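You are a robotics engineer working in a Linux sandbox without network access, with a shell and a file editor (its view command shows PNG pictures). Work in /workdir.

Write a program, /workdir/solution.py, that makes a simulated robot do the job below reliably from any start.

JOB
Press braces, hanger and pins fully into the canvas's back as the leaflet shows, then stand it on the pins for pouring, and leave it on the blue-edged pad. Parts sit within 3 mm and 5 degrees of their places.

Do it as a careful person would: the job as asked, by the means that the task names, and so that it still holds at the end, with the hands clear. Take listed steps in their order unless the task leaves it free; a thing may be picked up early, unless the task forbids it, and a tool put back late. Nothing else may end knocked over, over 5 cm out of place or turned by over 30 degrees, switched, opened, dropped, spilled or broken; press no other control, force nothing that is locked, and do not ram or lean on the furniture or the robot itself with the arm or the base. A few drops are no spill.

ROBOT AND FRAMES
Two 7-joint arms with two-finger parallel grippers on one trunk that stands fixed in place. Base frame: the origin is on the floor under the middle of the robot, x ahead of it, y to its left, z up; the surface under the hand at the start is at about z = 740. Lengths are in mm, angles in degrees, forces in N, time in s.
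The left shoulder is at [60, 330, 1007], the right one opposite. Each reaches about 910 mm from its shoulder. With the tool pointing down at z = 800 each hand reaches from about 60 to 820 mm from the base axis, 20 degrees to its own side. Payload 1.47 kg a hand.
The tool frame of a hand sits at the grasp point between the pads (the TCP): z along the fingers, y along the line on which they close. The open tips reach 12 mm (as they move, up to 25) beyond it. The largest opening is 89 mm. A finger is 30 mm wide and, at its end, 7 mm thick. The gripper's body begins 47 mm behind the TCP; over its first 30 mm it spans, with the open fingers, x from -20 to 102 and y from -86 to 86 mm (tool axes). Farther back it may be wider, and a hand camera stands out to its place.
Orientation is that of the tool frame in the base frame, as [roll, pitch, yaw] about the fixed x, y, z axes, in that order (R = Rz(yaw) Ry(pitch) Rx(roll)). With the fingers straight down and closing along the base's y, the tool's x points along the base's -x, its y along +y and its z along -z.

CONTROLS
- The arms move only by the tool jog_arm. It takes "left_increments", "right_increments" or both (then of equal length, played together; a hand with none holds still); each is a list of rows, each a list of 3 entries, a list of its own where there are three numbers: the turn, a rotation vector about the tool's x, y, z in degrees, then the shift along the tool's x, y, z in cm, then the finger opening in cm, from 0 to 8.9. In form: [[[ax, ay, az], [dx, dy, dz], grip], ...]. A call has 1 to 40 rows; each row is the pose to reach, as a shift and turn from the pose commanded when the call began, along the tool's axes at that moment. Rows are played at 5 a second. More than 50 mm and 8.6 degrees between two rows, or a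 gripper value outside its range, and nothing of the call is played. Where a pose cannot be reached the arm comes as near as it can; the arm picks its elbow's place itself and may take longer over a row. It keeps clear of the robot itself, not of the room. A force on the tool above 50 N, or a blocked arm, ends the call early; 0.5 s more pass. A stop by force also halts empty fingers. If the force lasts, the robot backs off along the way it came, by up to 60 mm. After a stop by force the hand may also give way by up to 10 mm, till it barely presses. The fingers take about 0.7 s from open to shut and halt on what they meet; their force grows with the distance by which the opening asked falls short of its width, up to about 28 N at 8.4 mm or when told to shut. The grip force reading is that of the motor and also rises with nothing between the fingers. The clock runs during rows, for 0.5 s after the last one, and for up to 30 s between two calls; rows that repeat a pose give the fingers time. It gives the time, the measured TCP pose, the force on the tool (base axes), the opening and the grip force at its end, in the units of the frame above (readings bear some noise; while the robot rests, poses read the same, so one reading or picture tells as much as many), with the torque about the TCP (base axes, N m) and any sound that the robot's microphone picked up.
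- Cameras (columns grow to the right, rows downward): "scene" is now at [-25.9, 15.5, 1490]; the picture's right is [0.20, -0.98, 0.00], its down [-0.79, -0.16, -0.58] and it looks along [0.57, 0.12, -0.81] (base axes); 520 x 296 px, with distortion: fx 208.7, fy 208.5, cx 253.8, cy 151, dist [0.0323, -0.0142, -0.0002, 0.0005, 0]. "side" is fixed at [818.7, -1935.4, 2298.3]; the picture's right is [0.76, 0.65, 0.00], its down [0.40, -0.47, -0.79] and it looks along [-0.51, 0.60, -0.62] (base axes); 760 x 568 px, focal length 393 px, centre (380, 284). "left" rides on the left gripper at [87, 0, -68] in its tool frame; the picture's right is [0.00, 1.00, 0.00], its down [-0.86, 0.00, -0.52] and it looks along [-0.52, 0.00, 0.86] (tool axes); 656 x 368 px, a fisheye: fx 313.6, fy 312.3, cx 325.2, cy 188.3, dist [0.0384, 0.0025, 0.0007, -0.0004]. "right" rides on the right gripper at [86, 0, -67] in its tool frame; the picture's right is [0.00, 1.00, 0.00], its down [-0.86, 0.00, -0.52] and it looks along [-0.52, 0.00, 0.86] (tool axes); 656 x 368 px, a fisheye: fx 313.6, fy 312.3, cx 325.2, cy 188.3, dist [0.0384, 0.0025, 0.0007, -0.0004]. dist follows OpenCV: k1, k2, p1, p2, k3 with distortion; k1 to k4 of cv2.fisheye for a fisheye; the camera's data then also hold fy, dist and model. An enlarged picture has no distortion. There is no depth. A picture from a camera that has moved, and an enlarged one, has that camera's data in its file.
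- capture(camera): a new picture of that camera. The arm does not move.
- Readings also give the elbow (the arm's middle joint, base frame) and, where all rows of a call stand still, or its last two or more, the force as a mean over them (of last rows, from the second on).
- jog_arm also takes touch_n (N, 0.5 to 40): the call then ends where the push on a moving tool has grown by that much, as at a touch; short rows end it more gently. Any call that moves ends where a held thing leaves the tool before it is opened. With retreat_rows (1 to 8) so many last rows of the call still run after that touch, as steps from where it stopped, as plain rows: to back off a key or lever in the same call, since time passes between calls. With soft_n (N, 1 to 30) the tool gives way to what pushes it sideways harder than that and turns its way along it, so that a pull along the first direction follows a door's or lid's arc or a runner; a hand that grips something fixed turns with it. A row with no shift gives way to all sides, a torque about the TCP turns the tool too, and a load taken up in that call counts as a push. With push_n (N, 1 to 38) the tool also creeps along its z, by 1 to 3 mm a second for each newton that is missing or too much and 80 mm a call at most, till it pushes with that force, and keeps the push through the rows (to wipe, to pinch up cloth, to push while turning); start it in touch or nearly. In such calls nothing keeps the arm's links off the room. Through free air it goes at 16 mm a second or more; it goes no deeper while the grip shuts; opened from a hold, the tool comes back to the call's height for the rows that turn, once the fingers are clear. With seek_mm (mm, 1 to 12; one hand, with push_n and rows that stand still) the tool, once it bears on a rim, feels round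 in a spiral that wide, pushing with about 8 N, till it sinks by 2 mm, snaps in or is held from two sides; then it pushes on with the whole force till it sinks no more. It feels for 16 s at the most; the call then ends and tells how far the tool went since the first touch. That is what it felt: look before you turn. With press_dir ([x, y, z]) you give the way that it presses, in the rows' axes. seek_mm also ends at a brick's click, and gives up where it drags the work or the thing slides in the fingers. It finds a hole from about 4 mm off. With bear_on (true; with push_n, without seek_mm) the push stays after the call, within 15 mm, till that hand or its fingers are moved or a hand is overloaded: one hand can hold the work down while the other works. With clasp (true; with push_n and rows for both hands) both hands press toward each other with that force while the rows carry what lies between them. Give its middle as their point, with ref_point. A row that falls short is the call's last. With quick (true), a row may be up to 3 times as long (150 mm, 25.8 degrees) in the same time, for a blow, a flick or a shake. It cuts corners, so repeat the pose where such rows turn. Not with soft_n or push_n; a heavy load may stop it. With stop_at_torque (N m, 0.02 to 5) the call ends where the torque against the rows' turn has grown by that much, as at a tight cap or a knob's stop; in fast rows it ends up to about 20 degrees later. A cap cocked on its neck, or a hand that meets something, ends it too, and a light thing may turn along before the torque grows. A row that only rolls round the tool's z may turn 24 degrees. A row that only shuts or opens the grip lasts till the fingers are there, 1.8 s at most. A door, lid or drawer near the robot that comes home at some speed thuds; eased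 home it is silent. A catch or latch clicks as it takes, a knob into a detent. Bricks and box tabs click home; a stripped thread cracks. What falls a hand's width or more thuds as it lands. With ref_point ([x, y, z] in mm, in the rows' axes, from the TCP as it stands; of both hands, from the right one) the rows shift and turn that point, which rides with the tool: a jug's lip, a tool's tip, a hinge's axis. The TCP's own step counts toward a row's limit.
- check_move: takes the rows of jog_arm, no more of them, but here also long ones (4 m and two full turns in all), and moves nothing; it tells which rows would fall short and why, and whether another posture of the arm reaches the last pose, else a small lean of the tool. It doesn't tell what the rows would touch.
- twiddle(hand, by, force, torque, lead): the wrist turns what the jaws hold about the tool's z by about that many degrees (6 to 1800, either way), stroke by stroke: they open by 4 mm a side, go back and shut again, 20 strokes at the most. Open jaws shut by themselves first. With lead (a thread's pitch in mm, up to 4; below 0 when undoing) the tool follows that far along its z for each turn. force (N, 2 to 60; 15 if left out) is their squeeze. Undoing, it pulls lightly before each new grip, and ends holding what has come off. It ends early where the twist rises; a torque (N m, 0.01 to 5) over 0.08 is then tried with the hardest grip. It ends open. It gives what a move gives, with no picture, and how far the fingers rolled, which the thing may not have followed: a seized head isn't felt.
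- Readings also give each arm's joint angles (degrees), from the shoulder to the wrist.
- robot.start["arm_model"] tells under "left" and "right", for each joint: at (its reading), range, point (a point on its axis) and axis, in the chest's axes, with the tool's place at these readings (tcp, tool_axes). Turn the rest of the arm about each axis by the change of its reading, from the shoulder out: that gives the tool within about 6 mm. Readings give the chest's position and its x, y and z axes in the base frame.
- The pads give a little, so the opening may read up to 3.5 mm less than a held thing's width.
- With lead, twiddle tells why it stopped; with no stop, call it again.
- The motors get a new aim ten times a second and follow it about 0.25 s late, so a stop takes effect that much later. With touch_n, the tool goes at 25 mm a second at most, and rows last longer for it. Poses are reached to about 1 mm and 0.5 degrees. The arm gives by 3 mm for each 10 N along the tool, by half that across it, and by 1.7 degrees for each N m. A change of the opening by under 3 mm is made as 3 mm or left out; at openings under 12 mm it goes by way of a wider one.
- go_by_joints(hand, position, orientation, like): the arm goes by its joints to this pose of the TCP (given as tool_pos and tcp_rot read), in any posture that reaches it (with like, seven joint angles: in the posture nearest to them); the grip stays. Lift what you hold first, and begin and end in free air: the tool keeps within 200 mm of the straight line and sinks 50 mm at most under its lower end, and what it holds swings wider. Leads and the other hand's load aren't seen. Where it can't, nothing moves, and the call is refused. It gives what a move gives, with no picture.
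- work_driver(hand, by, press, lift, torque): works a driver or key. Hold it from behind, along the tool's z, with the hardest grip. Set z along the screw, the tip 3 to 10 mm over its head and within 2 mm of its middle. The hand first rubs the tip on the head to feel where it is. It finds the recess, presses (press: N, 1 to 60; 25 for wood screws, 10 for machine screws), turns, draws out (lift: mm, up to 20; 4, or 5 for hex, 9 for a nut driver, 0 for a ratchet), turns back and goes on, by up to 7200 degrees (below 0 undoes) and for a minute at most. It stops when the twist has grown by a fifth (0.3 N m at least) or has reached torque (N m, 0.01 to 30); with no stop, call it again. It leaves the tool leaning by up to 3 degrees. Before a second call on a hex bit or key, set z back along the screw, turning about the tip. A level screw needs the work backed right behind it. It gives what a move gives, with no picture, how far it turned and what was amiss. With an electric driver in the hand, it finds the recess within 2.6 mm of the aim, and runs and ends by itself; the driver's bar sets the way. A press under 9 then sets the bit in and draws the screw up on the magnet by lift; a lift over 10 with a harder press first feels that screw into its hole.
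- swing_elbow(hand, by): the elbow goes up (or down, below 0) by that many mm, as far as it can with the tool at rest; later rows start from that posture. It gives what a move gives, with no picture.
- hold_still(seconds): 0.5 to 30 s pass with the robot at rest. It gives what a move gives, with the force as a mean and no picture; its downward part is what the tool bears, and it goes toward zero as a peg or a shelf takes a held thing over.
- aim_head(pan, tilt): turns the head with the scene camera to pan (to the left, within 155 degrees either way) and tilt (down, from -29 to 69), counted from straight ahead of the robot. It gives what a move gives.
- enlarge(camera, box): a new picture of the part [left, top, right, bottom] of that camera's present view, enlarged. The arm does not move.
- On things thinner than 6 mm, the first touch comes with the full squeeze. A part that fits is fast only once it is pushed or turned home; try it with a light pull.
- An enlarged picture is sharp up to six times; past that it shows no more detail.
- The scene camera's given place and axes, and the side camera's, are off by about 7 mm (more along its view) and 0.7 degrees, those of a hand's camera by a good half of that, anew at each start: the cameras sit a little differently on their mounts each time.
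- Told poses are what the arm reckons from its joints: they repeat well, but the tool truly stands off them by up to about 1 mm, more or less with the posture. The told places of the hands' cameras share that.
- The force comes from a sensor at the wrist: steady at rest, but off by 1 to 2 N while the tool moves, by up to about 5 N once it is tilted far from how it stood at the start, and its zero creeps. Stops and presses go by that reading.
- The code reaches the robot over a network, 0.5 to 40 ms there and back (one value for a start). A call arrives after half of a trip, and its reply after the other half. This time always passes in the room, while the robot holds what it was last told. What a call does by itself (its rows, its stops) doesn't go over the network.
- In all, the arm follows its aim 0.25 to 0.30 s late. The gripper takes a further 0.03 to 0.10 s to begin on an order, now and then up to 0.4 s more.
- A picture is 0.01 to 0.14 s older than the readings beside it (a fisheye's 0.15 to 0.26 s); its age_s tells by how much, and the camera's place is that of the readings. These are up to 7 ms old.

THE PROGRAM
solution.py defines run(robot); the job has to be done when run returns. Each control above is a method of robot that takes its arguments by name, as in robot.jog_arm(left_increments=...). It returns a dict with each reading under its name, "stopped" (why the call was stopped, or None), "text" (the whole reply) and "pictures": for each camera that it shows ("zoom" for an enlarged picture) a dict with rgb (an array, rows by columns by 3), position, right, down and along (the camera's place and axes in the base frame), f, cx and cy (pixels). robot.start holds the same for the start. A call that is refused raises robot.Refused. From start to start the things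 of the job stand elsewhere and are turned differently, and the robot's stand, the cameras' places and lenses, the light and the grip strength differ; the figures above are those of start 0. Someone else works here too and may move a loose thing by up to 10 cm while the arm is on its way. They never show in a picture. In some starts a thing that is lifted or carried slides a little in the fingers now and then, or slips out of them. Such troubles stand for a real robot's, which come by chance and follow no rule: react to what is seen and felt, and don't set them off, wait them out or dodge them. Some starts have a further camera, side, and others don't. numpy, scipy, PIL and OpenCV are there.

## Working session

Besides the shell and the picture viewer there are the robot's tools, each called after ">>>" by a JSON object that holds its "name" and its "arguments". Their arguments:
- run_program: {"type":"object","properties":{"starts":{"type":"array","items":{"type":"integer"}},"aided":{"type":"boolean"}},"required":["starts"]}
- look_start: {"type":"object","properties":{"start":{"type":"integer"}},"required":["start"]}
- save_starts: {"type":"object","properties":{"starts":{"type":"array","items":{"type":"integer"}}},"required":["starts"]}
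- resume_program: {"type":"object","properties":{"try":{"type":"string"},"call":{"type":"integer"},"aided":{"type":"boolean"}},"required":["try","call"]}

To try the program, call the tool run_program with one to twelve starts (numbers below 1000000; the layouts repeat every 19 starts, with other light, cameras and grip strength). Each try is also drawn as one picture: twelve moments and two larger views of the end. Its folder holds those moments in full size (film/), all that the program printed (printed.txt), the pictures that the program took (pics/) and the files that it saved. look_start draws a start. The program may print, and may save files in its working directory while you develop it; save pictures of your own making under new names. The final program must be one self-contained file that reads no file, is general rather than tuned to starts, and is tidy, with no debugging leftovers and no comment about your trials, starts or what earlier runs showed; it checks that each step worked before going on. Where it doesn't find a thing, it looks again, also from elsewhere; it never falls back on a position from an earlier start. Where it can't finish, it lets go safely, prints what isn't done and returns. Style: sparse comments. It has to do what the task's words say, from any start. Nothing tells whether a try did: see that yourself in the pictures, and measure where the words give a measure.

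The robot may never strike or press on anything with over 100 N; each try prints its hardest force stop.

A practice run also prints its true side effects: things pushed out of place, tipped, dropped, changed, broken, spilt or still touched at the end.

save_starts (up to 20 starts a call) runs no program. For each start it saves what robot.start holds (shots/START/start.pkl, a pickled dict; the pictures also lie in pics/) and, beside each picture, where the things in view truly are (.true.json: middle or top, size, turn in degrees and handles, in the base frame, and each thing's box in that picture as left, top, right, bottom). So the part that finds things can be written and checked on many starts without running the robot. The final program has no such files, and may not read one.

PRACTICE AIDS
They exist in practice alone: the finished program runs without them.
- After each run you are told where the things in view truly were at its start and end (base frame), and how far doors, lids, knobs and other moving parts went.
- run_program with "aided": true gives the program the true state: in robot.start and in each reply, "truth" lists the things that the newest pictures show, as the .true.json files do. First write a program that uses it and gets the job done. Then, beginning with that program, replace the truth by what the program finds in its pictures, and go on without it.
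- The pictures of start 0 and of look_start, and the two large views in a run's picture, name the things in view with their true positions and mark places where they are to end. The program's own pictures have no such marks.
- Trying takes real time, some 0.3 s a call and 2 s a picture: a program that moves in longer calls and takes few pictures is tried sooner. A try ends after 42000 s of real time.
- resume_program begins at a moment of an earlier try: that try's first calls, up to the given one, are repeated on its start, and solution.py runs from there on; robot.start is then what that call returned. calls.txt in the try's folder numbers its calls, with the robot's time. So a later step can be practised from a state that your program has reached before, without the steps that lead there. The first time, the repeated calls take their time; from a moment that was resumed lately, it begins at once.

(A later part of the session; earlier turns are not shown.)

```bash
cd /workdir; wc -l src/*.py; ls runs | tail -20
```

```text
   112 src/a_base.py
    59 src/b_picture.py
   446 src/c_arm.py
   151 src/d_outline.py
   159 src/e_sight.py
   129 src/e_sight_pin.py
   224 src/f_bench.py
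    95 src/g_canvas.py
   131 src/g_press.py
    87 src/h_brace.py
   167 src/i_hanger.py
   192 src/j_pins.py
   153 src/k_flip.py
    48 src/l_run.py
  2153 total
033_start11
033_start12
033_start13
033_start14
033_start15
033_start16
033_start5
033_start6
033_start7
033_start8
033_start9
034_start5
035_start0
035_start10
035_start13
035_start16
035_start6
035_start9
036_start11
037_start11
```

```bash
cd /workdir; cat src/a_base.py src/b_picture.py src/c_arm.py
```

```text
"""Fit braces, hanger and pins to a pouring canvas and stand it on its pins on the pad."""
from collections import namedtuple
from contextlib import suppress
from functools import lru_cache
from itertools import product

import cv2
import numpy as np
from scipy.optimize import least_squares
from scipy.spatial.transform import Rotation

TABLE = 740.0
PAD = np.array([195.0, 240.0])
PAD_BORDER = 30.0

# The canvas's frame: origin in the middle of its back, x along it, y toward the hanger, z out of the back.
CANVAS = np.array([177.8, 139.7])
THICK = 18.0
BAR = 38.0
BACK = TABLE + THICK
PIN_HOLES = np.array([[158.8, 120.6, 0], [-158.8, 120.6, 0], [-158.8, -120.6, 0], [158.8, -120.6, 0]])
HANGER_HOLES = np.array([[19.0, 125.9, 0], [-19.0, 125.9, 0]])

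X, Y, Z = np.eye(3)


class Trouble(Exception):
    """A step did not work out."""


def turn(axis, degrees):
    return Rotation.from_rotvec(np.asarray(axis, float) * degrees, degrees=True).as_matrix()


def turned(vector):
    return Rotation.from_rotvec(vector, degrees=True).as_matrix()


def turn_vector(R):
    return Rotation.from_matrix(R).as_rotvec(degrees=True)


def norm(v):
    return float(np.linalg.norm(v))


def unit(v):
    return np.asarray(v, float) / norm(v)


def heading(degrees):
    return turn(Z, degrees)[:, 0]


def bearing(v):
    return float(np.degrees(np.arctan2(v[1], v[0])))


def wrap(degrees, period=360.0):
    return (degrees + period / 2) % period - period / 2


class Pose:
    def __init__(self, p=(0, 0, 0), R=np.eye(3)):
        self.p, self.R = np.array(p, float), np.array(R, float)

    def __matmul__(self, other):
        return Pose(self.p + self.R @ other.p, self.R @ other.R)

    def __call__(self, points):
        return np.asarray(points, float) @ self.R.T + self.p

    def inv(self):
        return Pose(-self.R.T @ self.p, self.R.T)

    def moved(self, shift):
        return Pose(self.p + shift, self.R)

    def swung(self, R, about):
        return Pose(about + R @ (self.p - about), R @ self.R)

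    def toward(self, other, share):
        return Pose(self.p + share * (other.p - self.p), self.R @ turned(share * turn_vector(self.R.T @ other.R)))

    def apart(self, other):
        return norm(other.p - self.p), norm(turn_vector(self.R.T @ other.R))

    @property
    def yaw(self):
        return bearing(self.R[:, 0])

    def __repr__(self):  #DBG
        return '<%s %s>' % (np.round(self.p, 1), np.round(Rotation.from_matrix(self.R).as_euler('xyz', degrees=True), 1))  #DBG


def flat(x, y, z, yaw):
    return Pose((x, y, z), turn(Z, yaw))


def tool_axes(azimuth, lean=0.0):
    """Fingers down with the camera toward the azimuth; a lean swings the fingers toward the camera's side."""
    return turn(Z, azimuth) @ turn(Y, -lean) @ np.diag([1.0, -1.0, -1.0])


Box = namedtuple('Box', 'pose half')


def box_distance(box, points):
    d = np.abs((points - box.pose.p) @ box.pose.R) - box.half
    return np.linalg.norm(np.maximum(d, 0), axis=-1) + np.minimum(d.max(-1), 0)


class Picture:
    """An enlarged picture, which is free of distortion, with its camera's pose."""

    def __init__(self, data, correction=Pose()):
        u, _, vt = np.linalg.svd(np.array([data['right'], data['down'], data['along']], float).T)
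        self.told = Pose(data['position'], u @ vt)
        self.camera = self.told @ correction
        self.f, self.centre = data['f'], np.array([data['cx'], data['cy']]) - 0.5
        self.rgb = np.asarray(data['rgb'], np.float32)
        self.hidden = np.zeros(self.rgb.shape[:2], np.uint8)

    def project(self, points):
        q = (np.asarray(points, float) - self.camera.p) @ self.camera.R
        return q[..., :2] / np.maximum(q[..., 2:], 1.0) * self.f + self.centre

    def rays(self, uv):
        xy = (np.asarray(uv, float) - self.centre) / self.f
        return np.concatenate([xy, np.ones(xy.shape[:-1] + (1,))], -1) @ self.camera.R.T

    def on_level(self, uv, z):
        d = self.rays(uv)
        return self.camera.p + d * (z - self.camera.p[2]) / d[..., 2:]

    def hide(self, points):
        uv = np.clip(self.project(points), -5000, 5000).astype(np.int32)
        cv2.fillConvexPoly(self.hidden, cv2.convexHull(uv), 1)

    def shows(self, uv):
        h, w = self.hidden.shape
        u, v = np.round(np.clip(uv[..., 0], -1, w)).astype(int), np.round(np.clip(uv[..., 1], -1, h)).astype(int)
        inside = (u > 0) & (v > 0) & (u < w - 1) & (v < h - 1)
        return inside & (self.hidden[np.clip(v, 0, h - 1), np.clip(u, 0, w - 1)] == 0)

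    def sample(self, uv, image=None):
        uv = uv.astype(np.float32)
        return cv2.remap(self.rgb if image is None else image, uv[..., 0], uv[..., 1], cv2.INTER_LINEAR,
                         borderMode=cv2.BORDER_REPLICATE)

    def plan_view(self, grid):
        """The colours at a grid's points, and where the picture shows them."""
        uv = self.project(grid.points)
        step = grid.step * self.f / norm(grid.pose.p - self.camera.p)
        image = cv2.GaussianBlur(self.rgb, (0, 0), 0.4 * step) if step > 1.5 else self.rgb
        return self.sample(uv, image), self.shows(uv)


class Grid:
    """Points on a plane; columns run along the pose's x, rows along its y."""

    def __init__(self, pose, half, step):
        self.pose, self.step = pose, step
        self.count = np.ceil(np.broadcast_to(half, 2) / step).astype(int)
        self.x, self.y = np.meshgrid(*(np.arange(-n, n + 1) * step for n in self.count))
        self.points = pose(np.stack([self.x, self.y, 0 * self.x], -1))

    def at(self, column, row):
        return self.pose(np.append((np.array([column, row]) - self.count) * self.step, 0))


class Chain:
    """An arm's kinematics, for many postures at once."""

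    def __init__(self, model, chest):
        self.rest, self.range = np.array(model['at']), np.array(model['range'])
        self.points = chest(model['point'])
        self.axes = np.array([unit(chest.R @ a) for a in model['axis']])
        self.tool = chest @ Pose(model['tcp'], np.array(model['tool_axes']).T)
        self.cross = np.array([np.cross(np.eye(3), a) for a in self.axes])

    def forward(self, q):
        a = np.radians(q - self.rest)[..., None, None]
        R, t = np.tile(np.eye(3), (len(q), 1, 1)), np.zeros((len(q), 3))
        points, axes = np.empty((2, len(q), 7, 3))
        for j, K in enumerate(self.cross):
            points[:, j], axes[:, j] = R @ self.points[j] + t, R @ self.axes[j]
            R = R @ (np.eye(3) + np.sin(a[:, j]) * K + (1 - np.cos(a[:, j])) * (K @ K))
            t = points[:, j] - R @ self.points[j]
        return R @ self.tool.p + t, R @ self.tool.R, points, axes

    def use(self, q):
        return (q - self.range.mean(1)) / (np.ptp(self.range, axis=1) / 2)

    def solve(self, p, R, q, rounds):
        for k in range(rounds + 1):
            p_now, R_now, points, axes = self.forward(q)
            miss = np.hstack([(p - p_now) / 300, Rotation.from_matrix(R @ R_now.transpose(0, 2, 1)).as_rotvec()])
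            if k == rounds:
                return q, 300 * np.linalg.norm(miss, axis=1)
            Jt = np.concatenate([np.cross(axes, p_now[:, None] - points) / 300, axes], 2)
            J, u = Jt.transpose(0, 2, 1), self.use(q)
            ease = -(np.array([0, 0, 0.25, 0, 0.08, 0, 0]) * u + 0.3 * u ** 7)[..., None] * (k < rounds - 5)
            step = (ease + Jt @ np.linalg.solve(J @ Jt + 1e-3 * np.eye(6), miss[..., None] - J @ ease))[..., 0]
            step *= np.minimum(1, 0.4 / (np.abs(step).max(1, keepdims=True) + 1e-9))
            q = np.clip(q + np.degrees(step), self.range[:, 0] + 8, self.range[:, 1] - 8)

    def strain(self, q):
        u = self.use(q)
        elbow = np.maximum(0, np.abs(q[:, 3] - 104) - 48) / 12
        return 3 * (u ** 8).sum(1) + 2 * u[:, 2] ** 2 + 0.5 * u[:, 4] ** 2 + elbow ** 2


OPEN = 89.0
MOUNT = Pose((86.5, 0, -67.5), np.array([[0, 1, 0], [-0.8566, 0, -0.516], [-0.516, 0, 0.8566]]).T)


def tip(gap):
    """How far the fingertips reach beyond the TCP."""
    return float(np.sqrt(54.7 ** 2 - (gap / 2 - 9.5) ** 2)) - 30.0


@lru_cache(maxsize=64)
def finger_balls(gap):
    g, t = gap / 2, tip(gap)
    balls = [(x, g + 3.5, t - z, 3.5) for x in (-11.5, -4, 4, 11.5) for z in (3.5, 10)]
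    balls += [(x, g + 6.3, t - z, 6.3) for x in (-9, 0, 9) for z in (19, 30, 42)]
    return np.array([(x, s * y, z, r) for x, y, z, r in balls for s in (1, -1)])


def body_balls(gap):
    balls = [(0, gap / 2 + 14, tip(gap) - 50, 14), (0, 49 + 0.3 * gap, -48 - 0.2 * gap, 12), (0, 27, -64, 26),
             (0, 20, -95, 33), (0, 14, -130, 38), (-46, 10, -92, 16), (-46, 10, -110, 16), (90, 5, -83, 19),
             (55, 0, -110, 8), (0, 10, -165, 42), (0, 0, -205, 45)]
    return np.array([(x, s * y, z, r) for x, y, z, r in balls for s in (1, -1)])


def placed(balls, p, R):
    return p[:, None] + balls[:, :3] @ R.transpose(0, 2, 1)


def clearance(points, radii, boxes):
    least = (points[..., 2] - TABLE - radii).min(-1)
    for box in boxes:
        least = np.minimum(least, (box_distance(box, points) - radii).min(-1))
    return least


def ball_room(balls, poses, boxes):
    """How far balls that ride on the tool stay from the boxes at each pose."""
    points = placed(balls, np.array([t.p for t in poses]), np.array([t.R for t in poses]))
    return np.min([np.full(len(poses), 99.0)] + [(box_distance(b, points) - balls[:, 3]).min(1) for b in boxes], 0)


def finger_room(poses, gap, boxes):
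    return ball_room(finger_balls(gap), poses, boxes)


def gripper_boxes(pose, gap):
    parts = (((0, 0, -10), (16, gap / 2 + 14, 35)), ((0, 0, -130), (45, 65, 90)), ((75, 0, -88), (32, 22, 26)))
    return [Box(pose @ Pose(middle), np.array(half)) for middle, half in parts]


def chosen(things, skip=()):
    """The boxes of all things but those whose names begin in one of these ways."""
    return [box for name, box in things.items() if not name.startswith(skip)]


Load = namedtuple('Load', 'name width put_back')
Plan = namedtuple('Plan', 'number posture cost')


class Hand:
    SAFE = TABLE + 130

    def __init__(self, robot, side, things, readings):
        self.robot, self.side, self.things, self.readings = robot, side, things, readings
        self.sign = 1 if side == 'left' else -1
        start = robot.start
        self.chain = Chain(start['arm_model'][side], Pose(start['chest position'], np.array(start['chest axes']).T))
        self.shoulder = self.chain.points[0]
        self.lens = start['pictures'][side]
        self.correction = Pose()
        self.opening = min(self.gap, OPEN)
        self.settled = True
        self.other = self.load = None
        self.refused = []
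        self.rest = Pose(self.shoulder + (240, self.sign * 170, 0), tool_axes(self.sign * 35))
        things[side + ' column'] = Box(Pose(self.shoulder - 100 * Z), np.array([70, 70, 170]))

    def read(self, name):
        return np.array(self.readings[self.side + '_' + name], float)

    @property
    def pose(self):
        return Pose(self.read('tool_pos'), Rotation.from_euler('xyz', self.read('tcp_rot'), degrees=True).as_matrix())

    @property
    def joints(self):
        return self.read('joint angles')

    @property
    def gap(self):
        return float(self.read('finger_gap'))

    @property
    def force(self):
        return self.read('force')

    @property
    def mount(self):
        return MOUNT @ self.correction

    def call(self, name, **arguments):
        reply = getattr(self.robot, name)(**arguments)
        self.readings.update(reply)
        self.settled = name == 'hold_still'
        self.readings['snaps'] += 'snap' in str(reply.get('heard'))
        if self.load and (self.gap < self.load.width - 4 or 'left the tool' in str(reply['stopped'])):
            load, self.load = self.load, None
            self.wait(1.5)
            self.load = load._replace(width=self.gap) if self.holding else None
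            raise Trouble('the %s slipped in the fingers' % load.name)
        return reply

    def wait(self, seconds=0.5):
        return self.call('hold_still', seconds=seconds)

    def rows(self, poses, gaps, **options):
        here = self.pose.inv()
        steps = [here @ pose for pose in poses]
        rows = [[turn_vector(s.R).tolist(), (s.p / 10).tolist(), float(np.clip(g, 0, OPEN)) / 10]
                for s, g in zip(steps, gaps)]
        self.opening = gaps[-1]
        return self.call('jog_arm', **{self.side + '_increments': rows}, **options)

    def move(self, *poses, gap=None, speed=200.0, spin=35.0, **options):
        """Along straight lines through the poses; speeds per second. Tells why it was stopped, if it was."""
        path, last = [], self.pose
        for pose in poses:
            length, angle = last.apart(pose)
            n = max(1, int(np.ceil(5 * max(length / speed, angle / spin))))
            path += [last.toward(pose, (k + 1) / n) for k in range(n)]
            last = pose
        gap = self.opening if gap is None else gap
        calls = -(-len(path) // 40)
        size = -(-len(path) // calls)
        for k in range(0, len(path), size):
            part = path[k:k + size]
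            stopped = self.rows(part, [gap] * len(part), **options)['stopped']
            if stopped:
                return stopped
            if self.pose.apart(part[-1])[0] > 1.5:
                self.wait()
        return None

    def go(self, *poses, **options):
        """A move through free air that has to arrive."""
        stopped = self.move(*poses, **options)
        if not stopped and self.pose.apart(poses[-1])[0] > 2.5:
            stopped = self.move(poses[-1], **options)
        length, angle = self.pose.apart(poses[-1])
        if stopped or length > 5 or angle > 3:
            raise Trouble('the %s hand did not get to its place (%s)' % (self.side, stopped or 'out of reach'))

    def settle(self, pose, tries=3):
        """Closes in on a pose as finely as the arm can."""
        for _ in range(tries):
            length, angle = self.pose.apart(pose)
            if length < 0.35 and angle < 0.2:
                return
            self.move(pose)

    def feel(self, pose, force=6.0):
        """Slowly toward a pose, until something is touched; tells how far short it stopped."""
        self.move(pose, speed=25, spin=10, touch_n=force)
        return norm(pose.p - self.pose.p)

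    def push(self, force, poses, way=-Z, **options):
        """Bears along a way with a force while passing the poses."""
        return self.rows(poses, [self.opening] * len(poses), push_n=force, press_dir=(way @ self.pose.R).tolist(), **options)

    def ease_off(self):
        """Takes back the way by which the arm has given under a downward push."""
        self.shift((0.6 * max(0, self.force[2]) + 3) * (Z + 0.35 * heading(bearing(self.pose.p - self.shoulder))), speed=60)

    def shift(self, by, **options):
        return self.move(self.pose.moved(by), **options)

    def grip(self, gap, slowly=False):
        n = int(np.clip(abs(gap - self.gap) / 3, 1, 25)) if slowly else 1
        gaps = list(np.linspace(self.gap, gap, n + 1)[1:]) + [gap] * 2
        self.load = None
        self.rows([self.pose] * len(gaps), gaps)

    def take(self, name, width, put_back):
        """Shuts the fingers on a thing, and notes how to put it back if the step fails."""
        self.grip(0, slowly=True)
        if abs(self.gap - width) > 3.5:
            raise Trouble('the %s was missed' % name)
        self.load = Load(name, self.gap, put_back)

    def release(self, lift):
        self.grip(min(OPEN, self.gap + 13), slowly=True)
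        self.go(self.pose.moved(lift * Z), speed=80)

    def let_go(self):
        """Sets down whatever the hand holds and draws it back."""
        try:
            if self.load:
                self.load.put_back()
        except Trouble:
            self.load = None
            if self.holding:
                self.feel(Pose(np.append(self.pose.p[:2], TABLE + 20), self.pose.R), 4)
        if self.holding:
            self.grip(min(OPEN, self.gap + 13), slowly=True)
        if not self.parked:
            self.move(self.pose @ Pose(-50 * Z), speed=80)
            self.rise()

    @property
    def holding(self):
        return self.opening == 0 and self.gap > 3

    def clear_view(self):
        if not self.holding and self.gap < OPEN - 3:
            self.grip(OPEN)

    def room(self, q, gap, boxes, fingers=False):
        """The least distance of hand and forearm from the table and the boxes, for each posture."""
        p, R, joints, _ = self.chain.forward(q)
        balls = np.vstack([body_balls(gap), finger_balls(gap)]) if fingers else body_balls(gap)
        forearm = np.stack([joints[:, 4] + s * (joints[:, 3] - joints[:, 4]) for s in (0, 0.25, 0.5, 1)], 1)
        return clearance(np.hstack([placed(balls, p, R), forearm]), np.append(balls[:, 3], [55] * 4), boxes)

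    def limbs(self):
        """Boxes round the gripper, the wrist, the forearm and the upper arm."""
        joints = self.chain.forward(self.joints[None])[2][0]
        boxes = gripper_boxes(self.pose, self.gap)
        for a, b in ((joints[3], joints[4]), (joints[0], joints[2])):
            along = unit(b - a)
            aside = unit(np.cross(along, Z + 1e-3 * X))
            pose = Pose((a + b) / 2, np.array([along, aside, np.cross(along, aside)]).T)
            boxes.append(Box(pose, np.array([norm(b - a) / 2 + 50, 50, 50])))
        return boxes

    def near_refused(self, q):
        return np.any([np.abs(q - posture).max(1) < 15 for posture in self.refused] + [np.zeros(len(q))], 0)

    def plan(self, ways, costs=None, gap=None, skip=(), fingers=False, avoid=()):
        """The best of several ways, each a list of poses to pass, with the posture to begin it in; None if there is none."""
        costs = np.zeros(len(ways)) if costs is None else np.array(costs, float)
        gap = self.opening if gap is None else gap
        boxes = chosen(self.things, skip) + list(avoid)
        seeds = []
        for way in ways:
            out = -self.sign * bearing(way[0].p - self.shoulder)
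            seeds += [self.joints] + [(out, 30, 0, 100, a, b, c) for a, b in ((0, 50), (0, -40), (90, 60), (-90, 60))
                                      for c in (-100, 100)]
        each = len(seeds) // len(ways)
        which, q = np.repeat(np.arange(len(ways)), each), np.array(seeds, float)
        worst, first = np.zeros(len(q)), q
        for k in range(len(ways[0])):
            p, R = np.array([w[k].p for w in ways])[which], np.array([w[k].R for w in ways])[which]
            before = q
            q, miss = self.chain.solve(p, R, q, 16 if k else 30)
            room = self.room(q, gap, boxes, fingers)
            worst = np.maximum(worst, self.chain.strain(q) + np.maximum(0, 20 - room) / 6 + 3 * self.near_refused(q))
            good = (miss < 2) & (room > 2) & (q[:, 3] > 36) & (q[:, 3] < 170)
            if k:
                good &= np.abs(q - before).max(1) < 30 + 1.5 * max(w[k - 1].apart(w[k])[1] for w in ways)
            if not good.any():
                return None
            which, q, worst, first = which[good], q[good], worst[good], (first if k else q)[good]
        total = worst + costs[which] + np.abs(first - self.joints).max(1) / 200
        return Plan(int(which[total.argmin()]), first[total.argmin()], total.min())

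    def leg(self, q, halvings=3):
        """To a nearby posture; a leg that is refused is halved, and in the end jogged."""
        pose = Pose(*(a[0] for a in self.chain.forward(q[None])[:2]))
        try:
            stopped = self.call('go_by_joints', hand=self.side, position=pose.p.tolist(), like=q.tolist(),
                                orientation=Rotation.from_matrix(pose.R).as_euler('xyz', degrees=True).tolist())['stopped']
        except self.robot.Refused:
            if halvings:
                return self.leg((self.joints + q) / 2, halvings - 1) and self.leg(q, halvings - 1)
            stopped = self.move(pose)
            if not stopped and np.abs(self.joints - q).max() > 20:
                self.refused.append(q)
                return False
        if stopped:
            raise Trouble('the %s arm was stopped on its way' % self.side)
        return True

    def by_joints(self, q):
        """Along a straight line of the joints, in short legs so that the tool keeps to the foreseen path."""
        legs = int(np.ceil(np.max(np.abs(q - self.joints) / (45, 45, 60, 60, 70, 60, 150))))
        return all(self.leg(posture) for posture in np.linspace(self.joints, q, legs + 1)[1:])

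    def crowding(self, *postures):
        """By how much a route through the postures comes nearer to things than it should."""
        q = np.vstack([np.linspace(a, b, 20) for a, b in zip(postures, postures[1:])])
        room = self.room(q, self.opening, chosen(self.things) + self.other.limbs(), fingers=True)
        gone = np.append(0, np.linalg.norm(np.diff(self.chain.forward(q)[0], axis=0), axis=1).cumsum())
        wanted = np.minimum(45, np.minimum(room[0] + 0.15 * gone, room[-1] + 0.15 * (gone[-1] - gone)) - 3)
        if room.min() < min(8, room[0] - 4, room[-1] - 4):
            return np.inf
        return max(0, (wanted - room).max()) + 25 * self.near_refused(q).any()

    def raised(self, q, height):
        p, R = self.chain.forward(q[None])[:2]
        for back in (0, 30, 60, 100):
            aim = p + Z * max(0, height - p[0, 2]) - back * heading(bearing(p[0] - self.shoulder))
            high, miss = self.chain.solve(aim, R, q[None], 16)
            if miss[0] < 2:
                return high[0], Pose(aim[0], R[0])
        return q, Pose(p[0], R[0])

    def rise(self, height=None):
        height = height or self.SAFE
        if self.pose.p[2] < height - 5:
            self.move(self.raised(self.joints, height)[1])

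    def routes(self, q):
        """Postures to pass on the way to another, the plainest routes first."""
        start, above = self.joints, self.raised(q, self.SAFE)[0]
        yield [above]
        for height in (70, 170, 290):
            yield [self.raised(start, self.SAFE + height)[0], self.raised(q, self.SAFE + height)[0]]
        chance = np.random.default_rng(0)
        for spread in np.linspace(10, 45, 150):
            via = start + chance.uniform(0, 0.7) * (above - start) + chance.normal(0, spread, 7)
            yield [np.clip(via, self.chain.range[:, 0] + 25, self.chain.range[:, 1] - 25), above]

    def travel(self, pose, q):
        """To a pose in free air, in the planned posture."""
        if np.abs(q - self.joints).max() < 25 and not self.crowding(self.joints, q):
            return self.go(pose)
        for _ in range(4):
            self.rise()
            least, best = np.inf, None
            for route in self.routes(q):
                crowding = self.crowding(self.joints, *route, q)
                if crowding < least:
                    least, best = crowding, route
                if not crowding:
                    break
            if least: dbg('crowded route', least)  #DBG
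            if best is None:
                self.refused.append(q)
                break
            if all(self.by_joints(posture) for posture in best):
                return self.go(pose)
        raise Trouble('the %s arm finds no way' % self.side)

    def begin(self, ways, costs=None, **options):
        """Plans, and travels to the first pose of the best way; tells that way's number."""
        found = self.plan(ways, costs, **options)
        if found is None:
            raise Trouble('the %s hand cannot reach there' % self.side)
        self.travel(ways[found.number][0], found.posture)
        return found.number

    @property
    def parked(self):
        return self.pose.apart(self.rest)[0] < 20

    def park(self):
        if not self.parked:
            self.begin([[self.rest]])

    def viewpoint(self, target, distance, azimuth, slant=0.0, off=0.0):
        """The tool pose whose camera sees the target from a distance, slanting toward the azimuth from straight down.

        off turns the camera further, so that the target lies that far from the picture's middle, away from the fingers.
        """
        R = tool_axes(azimuth, 31.06 + slant - off)
        sight = turn(Z, azimuth) @ turn(Y, -slant) @ -Z
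        return Pose(target - distance * sight - R @ self.mount.p, R)

    def visit(self, target, distance, slants=(0, 15, 30, 45), off=10.0):
        """Brings the camera over the target, as nearly straight above it as can be."""
        out = bearing(target - self.shoulder)
        options = [(a, s) for a in (0, -30, 30, -60, 60, -100, 100) for s in slants]
        self.begin([[self.viewpoint(target, distance, out + a, s, off)] for a, s in options],
                   [abs(a) / 100 + abs(s - slants[0]) / 5 for a, s in options], fingers=True)

    def look(self, points, margin=0.0):
        """An enlarged picture of the points and a margin round them, with the fingers marked as hidden."""
        if not self.settled:
            self.wait()
        q = (self.pose @ self.mount).inv()(np.atleast_2d(points))
        r = np.hypot(q[:, 0], q[:, 1]) + 1e-9
        angle = np.arctan2(r, q[:, 2])
        lens = self.lens
        uv = q[:, :2] * (lens['f'] * angle * (1 + lens['dist'][0] * angle ** 2) / r)[:, None] + (lens['cx'], lens['cy'])
        spare = lens['f'] * margin / np.linalg.norm(q, axis=1).min()
        size = np.array(lens['rgb'].shape[1::-1])
        low, high = np.clip(uv.min(0) - spare, (60, 0), size - 60), np.clip(uv.max(0) + spare, 60, size - (60, 0))
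        half = np.minimum(np.maximum((high - low) / 2, 52), size / 2)
        middle = np.clip((low + high) / 2, half, size - half)
        box = np.round(np.concatenate([middle - half, middle + half])).astype(int).tolist()
        data = self.robot.enlarge(camera=self.side, box=box)['pictures']['zoom']
        picture = Picture(dict(data, position=self.pose(MOUNT.p)), self.correction)
        self.hide_fingers(picture)
        return picture

    def hide_fingers(self, picture):
        g, t = self.gap / 2, tip(self.gap)
        e = 1.5 if norm(self.correction.p) else 7.0
        for s in (1, -1):
            for ys, zs in (((g - e, g + 7 + e), (t + e, t - 15)), ((g - e, g + 13 + e), (t - 12 + e, t - 45)),
                           ((min(g, 8) - e, g + 45), (t - 38 + e, -75))):
                picture.hide(self.pose([(x, s * y, z) for x in (-16 - e, 16 + e) for y in ys for z in zs]))
```

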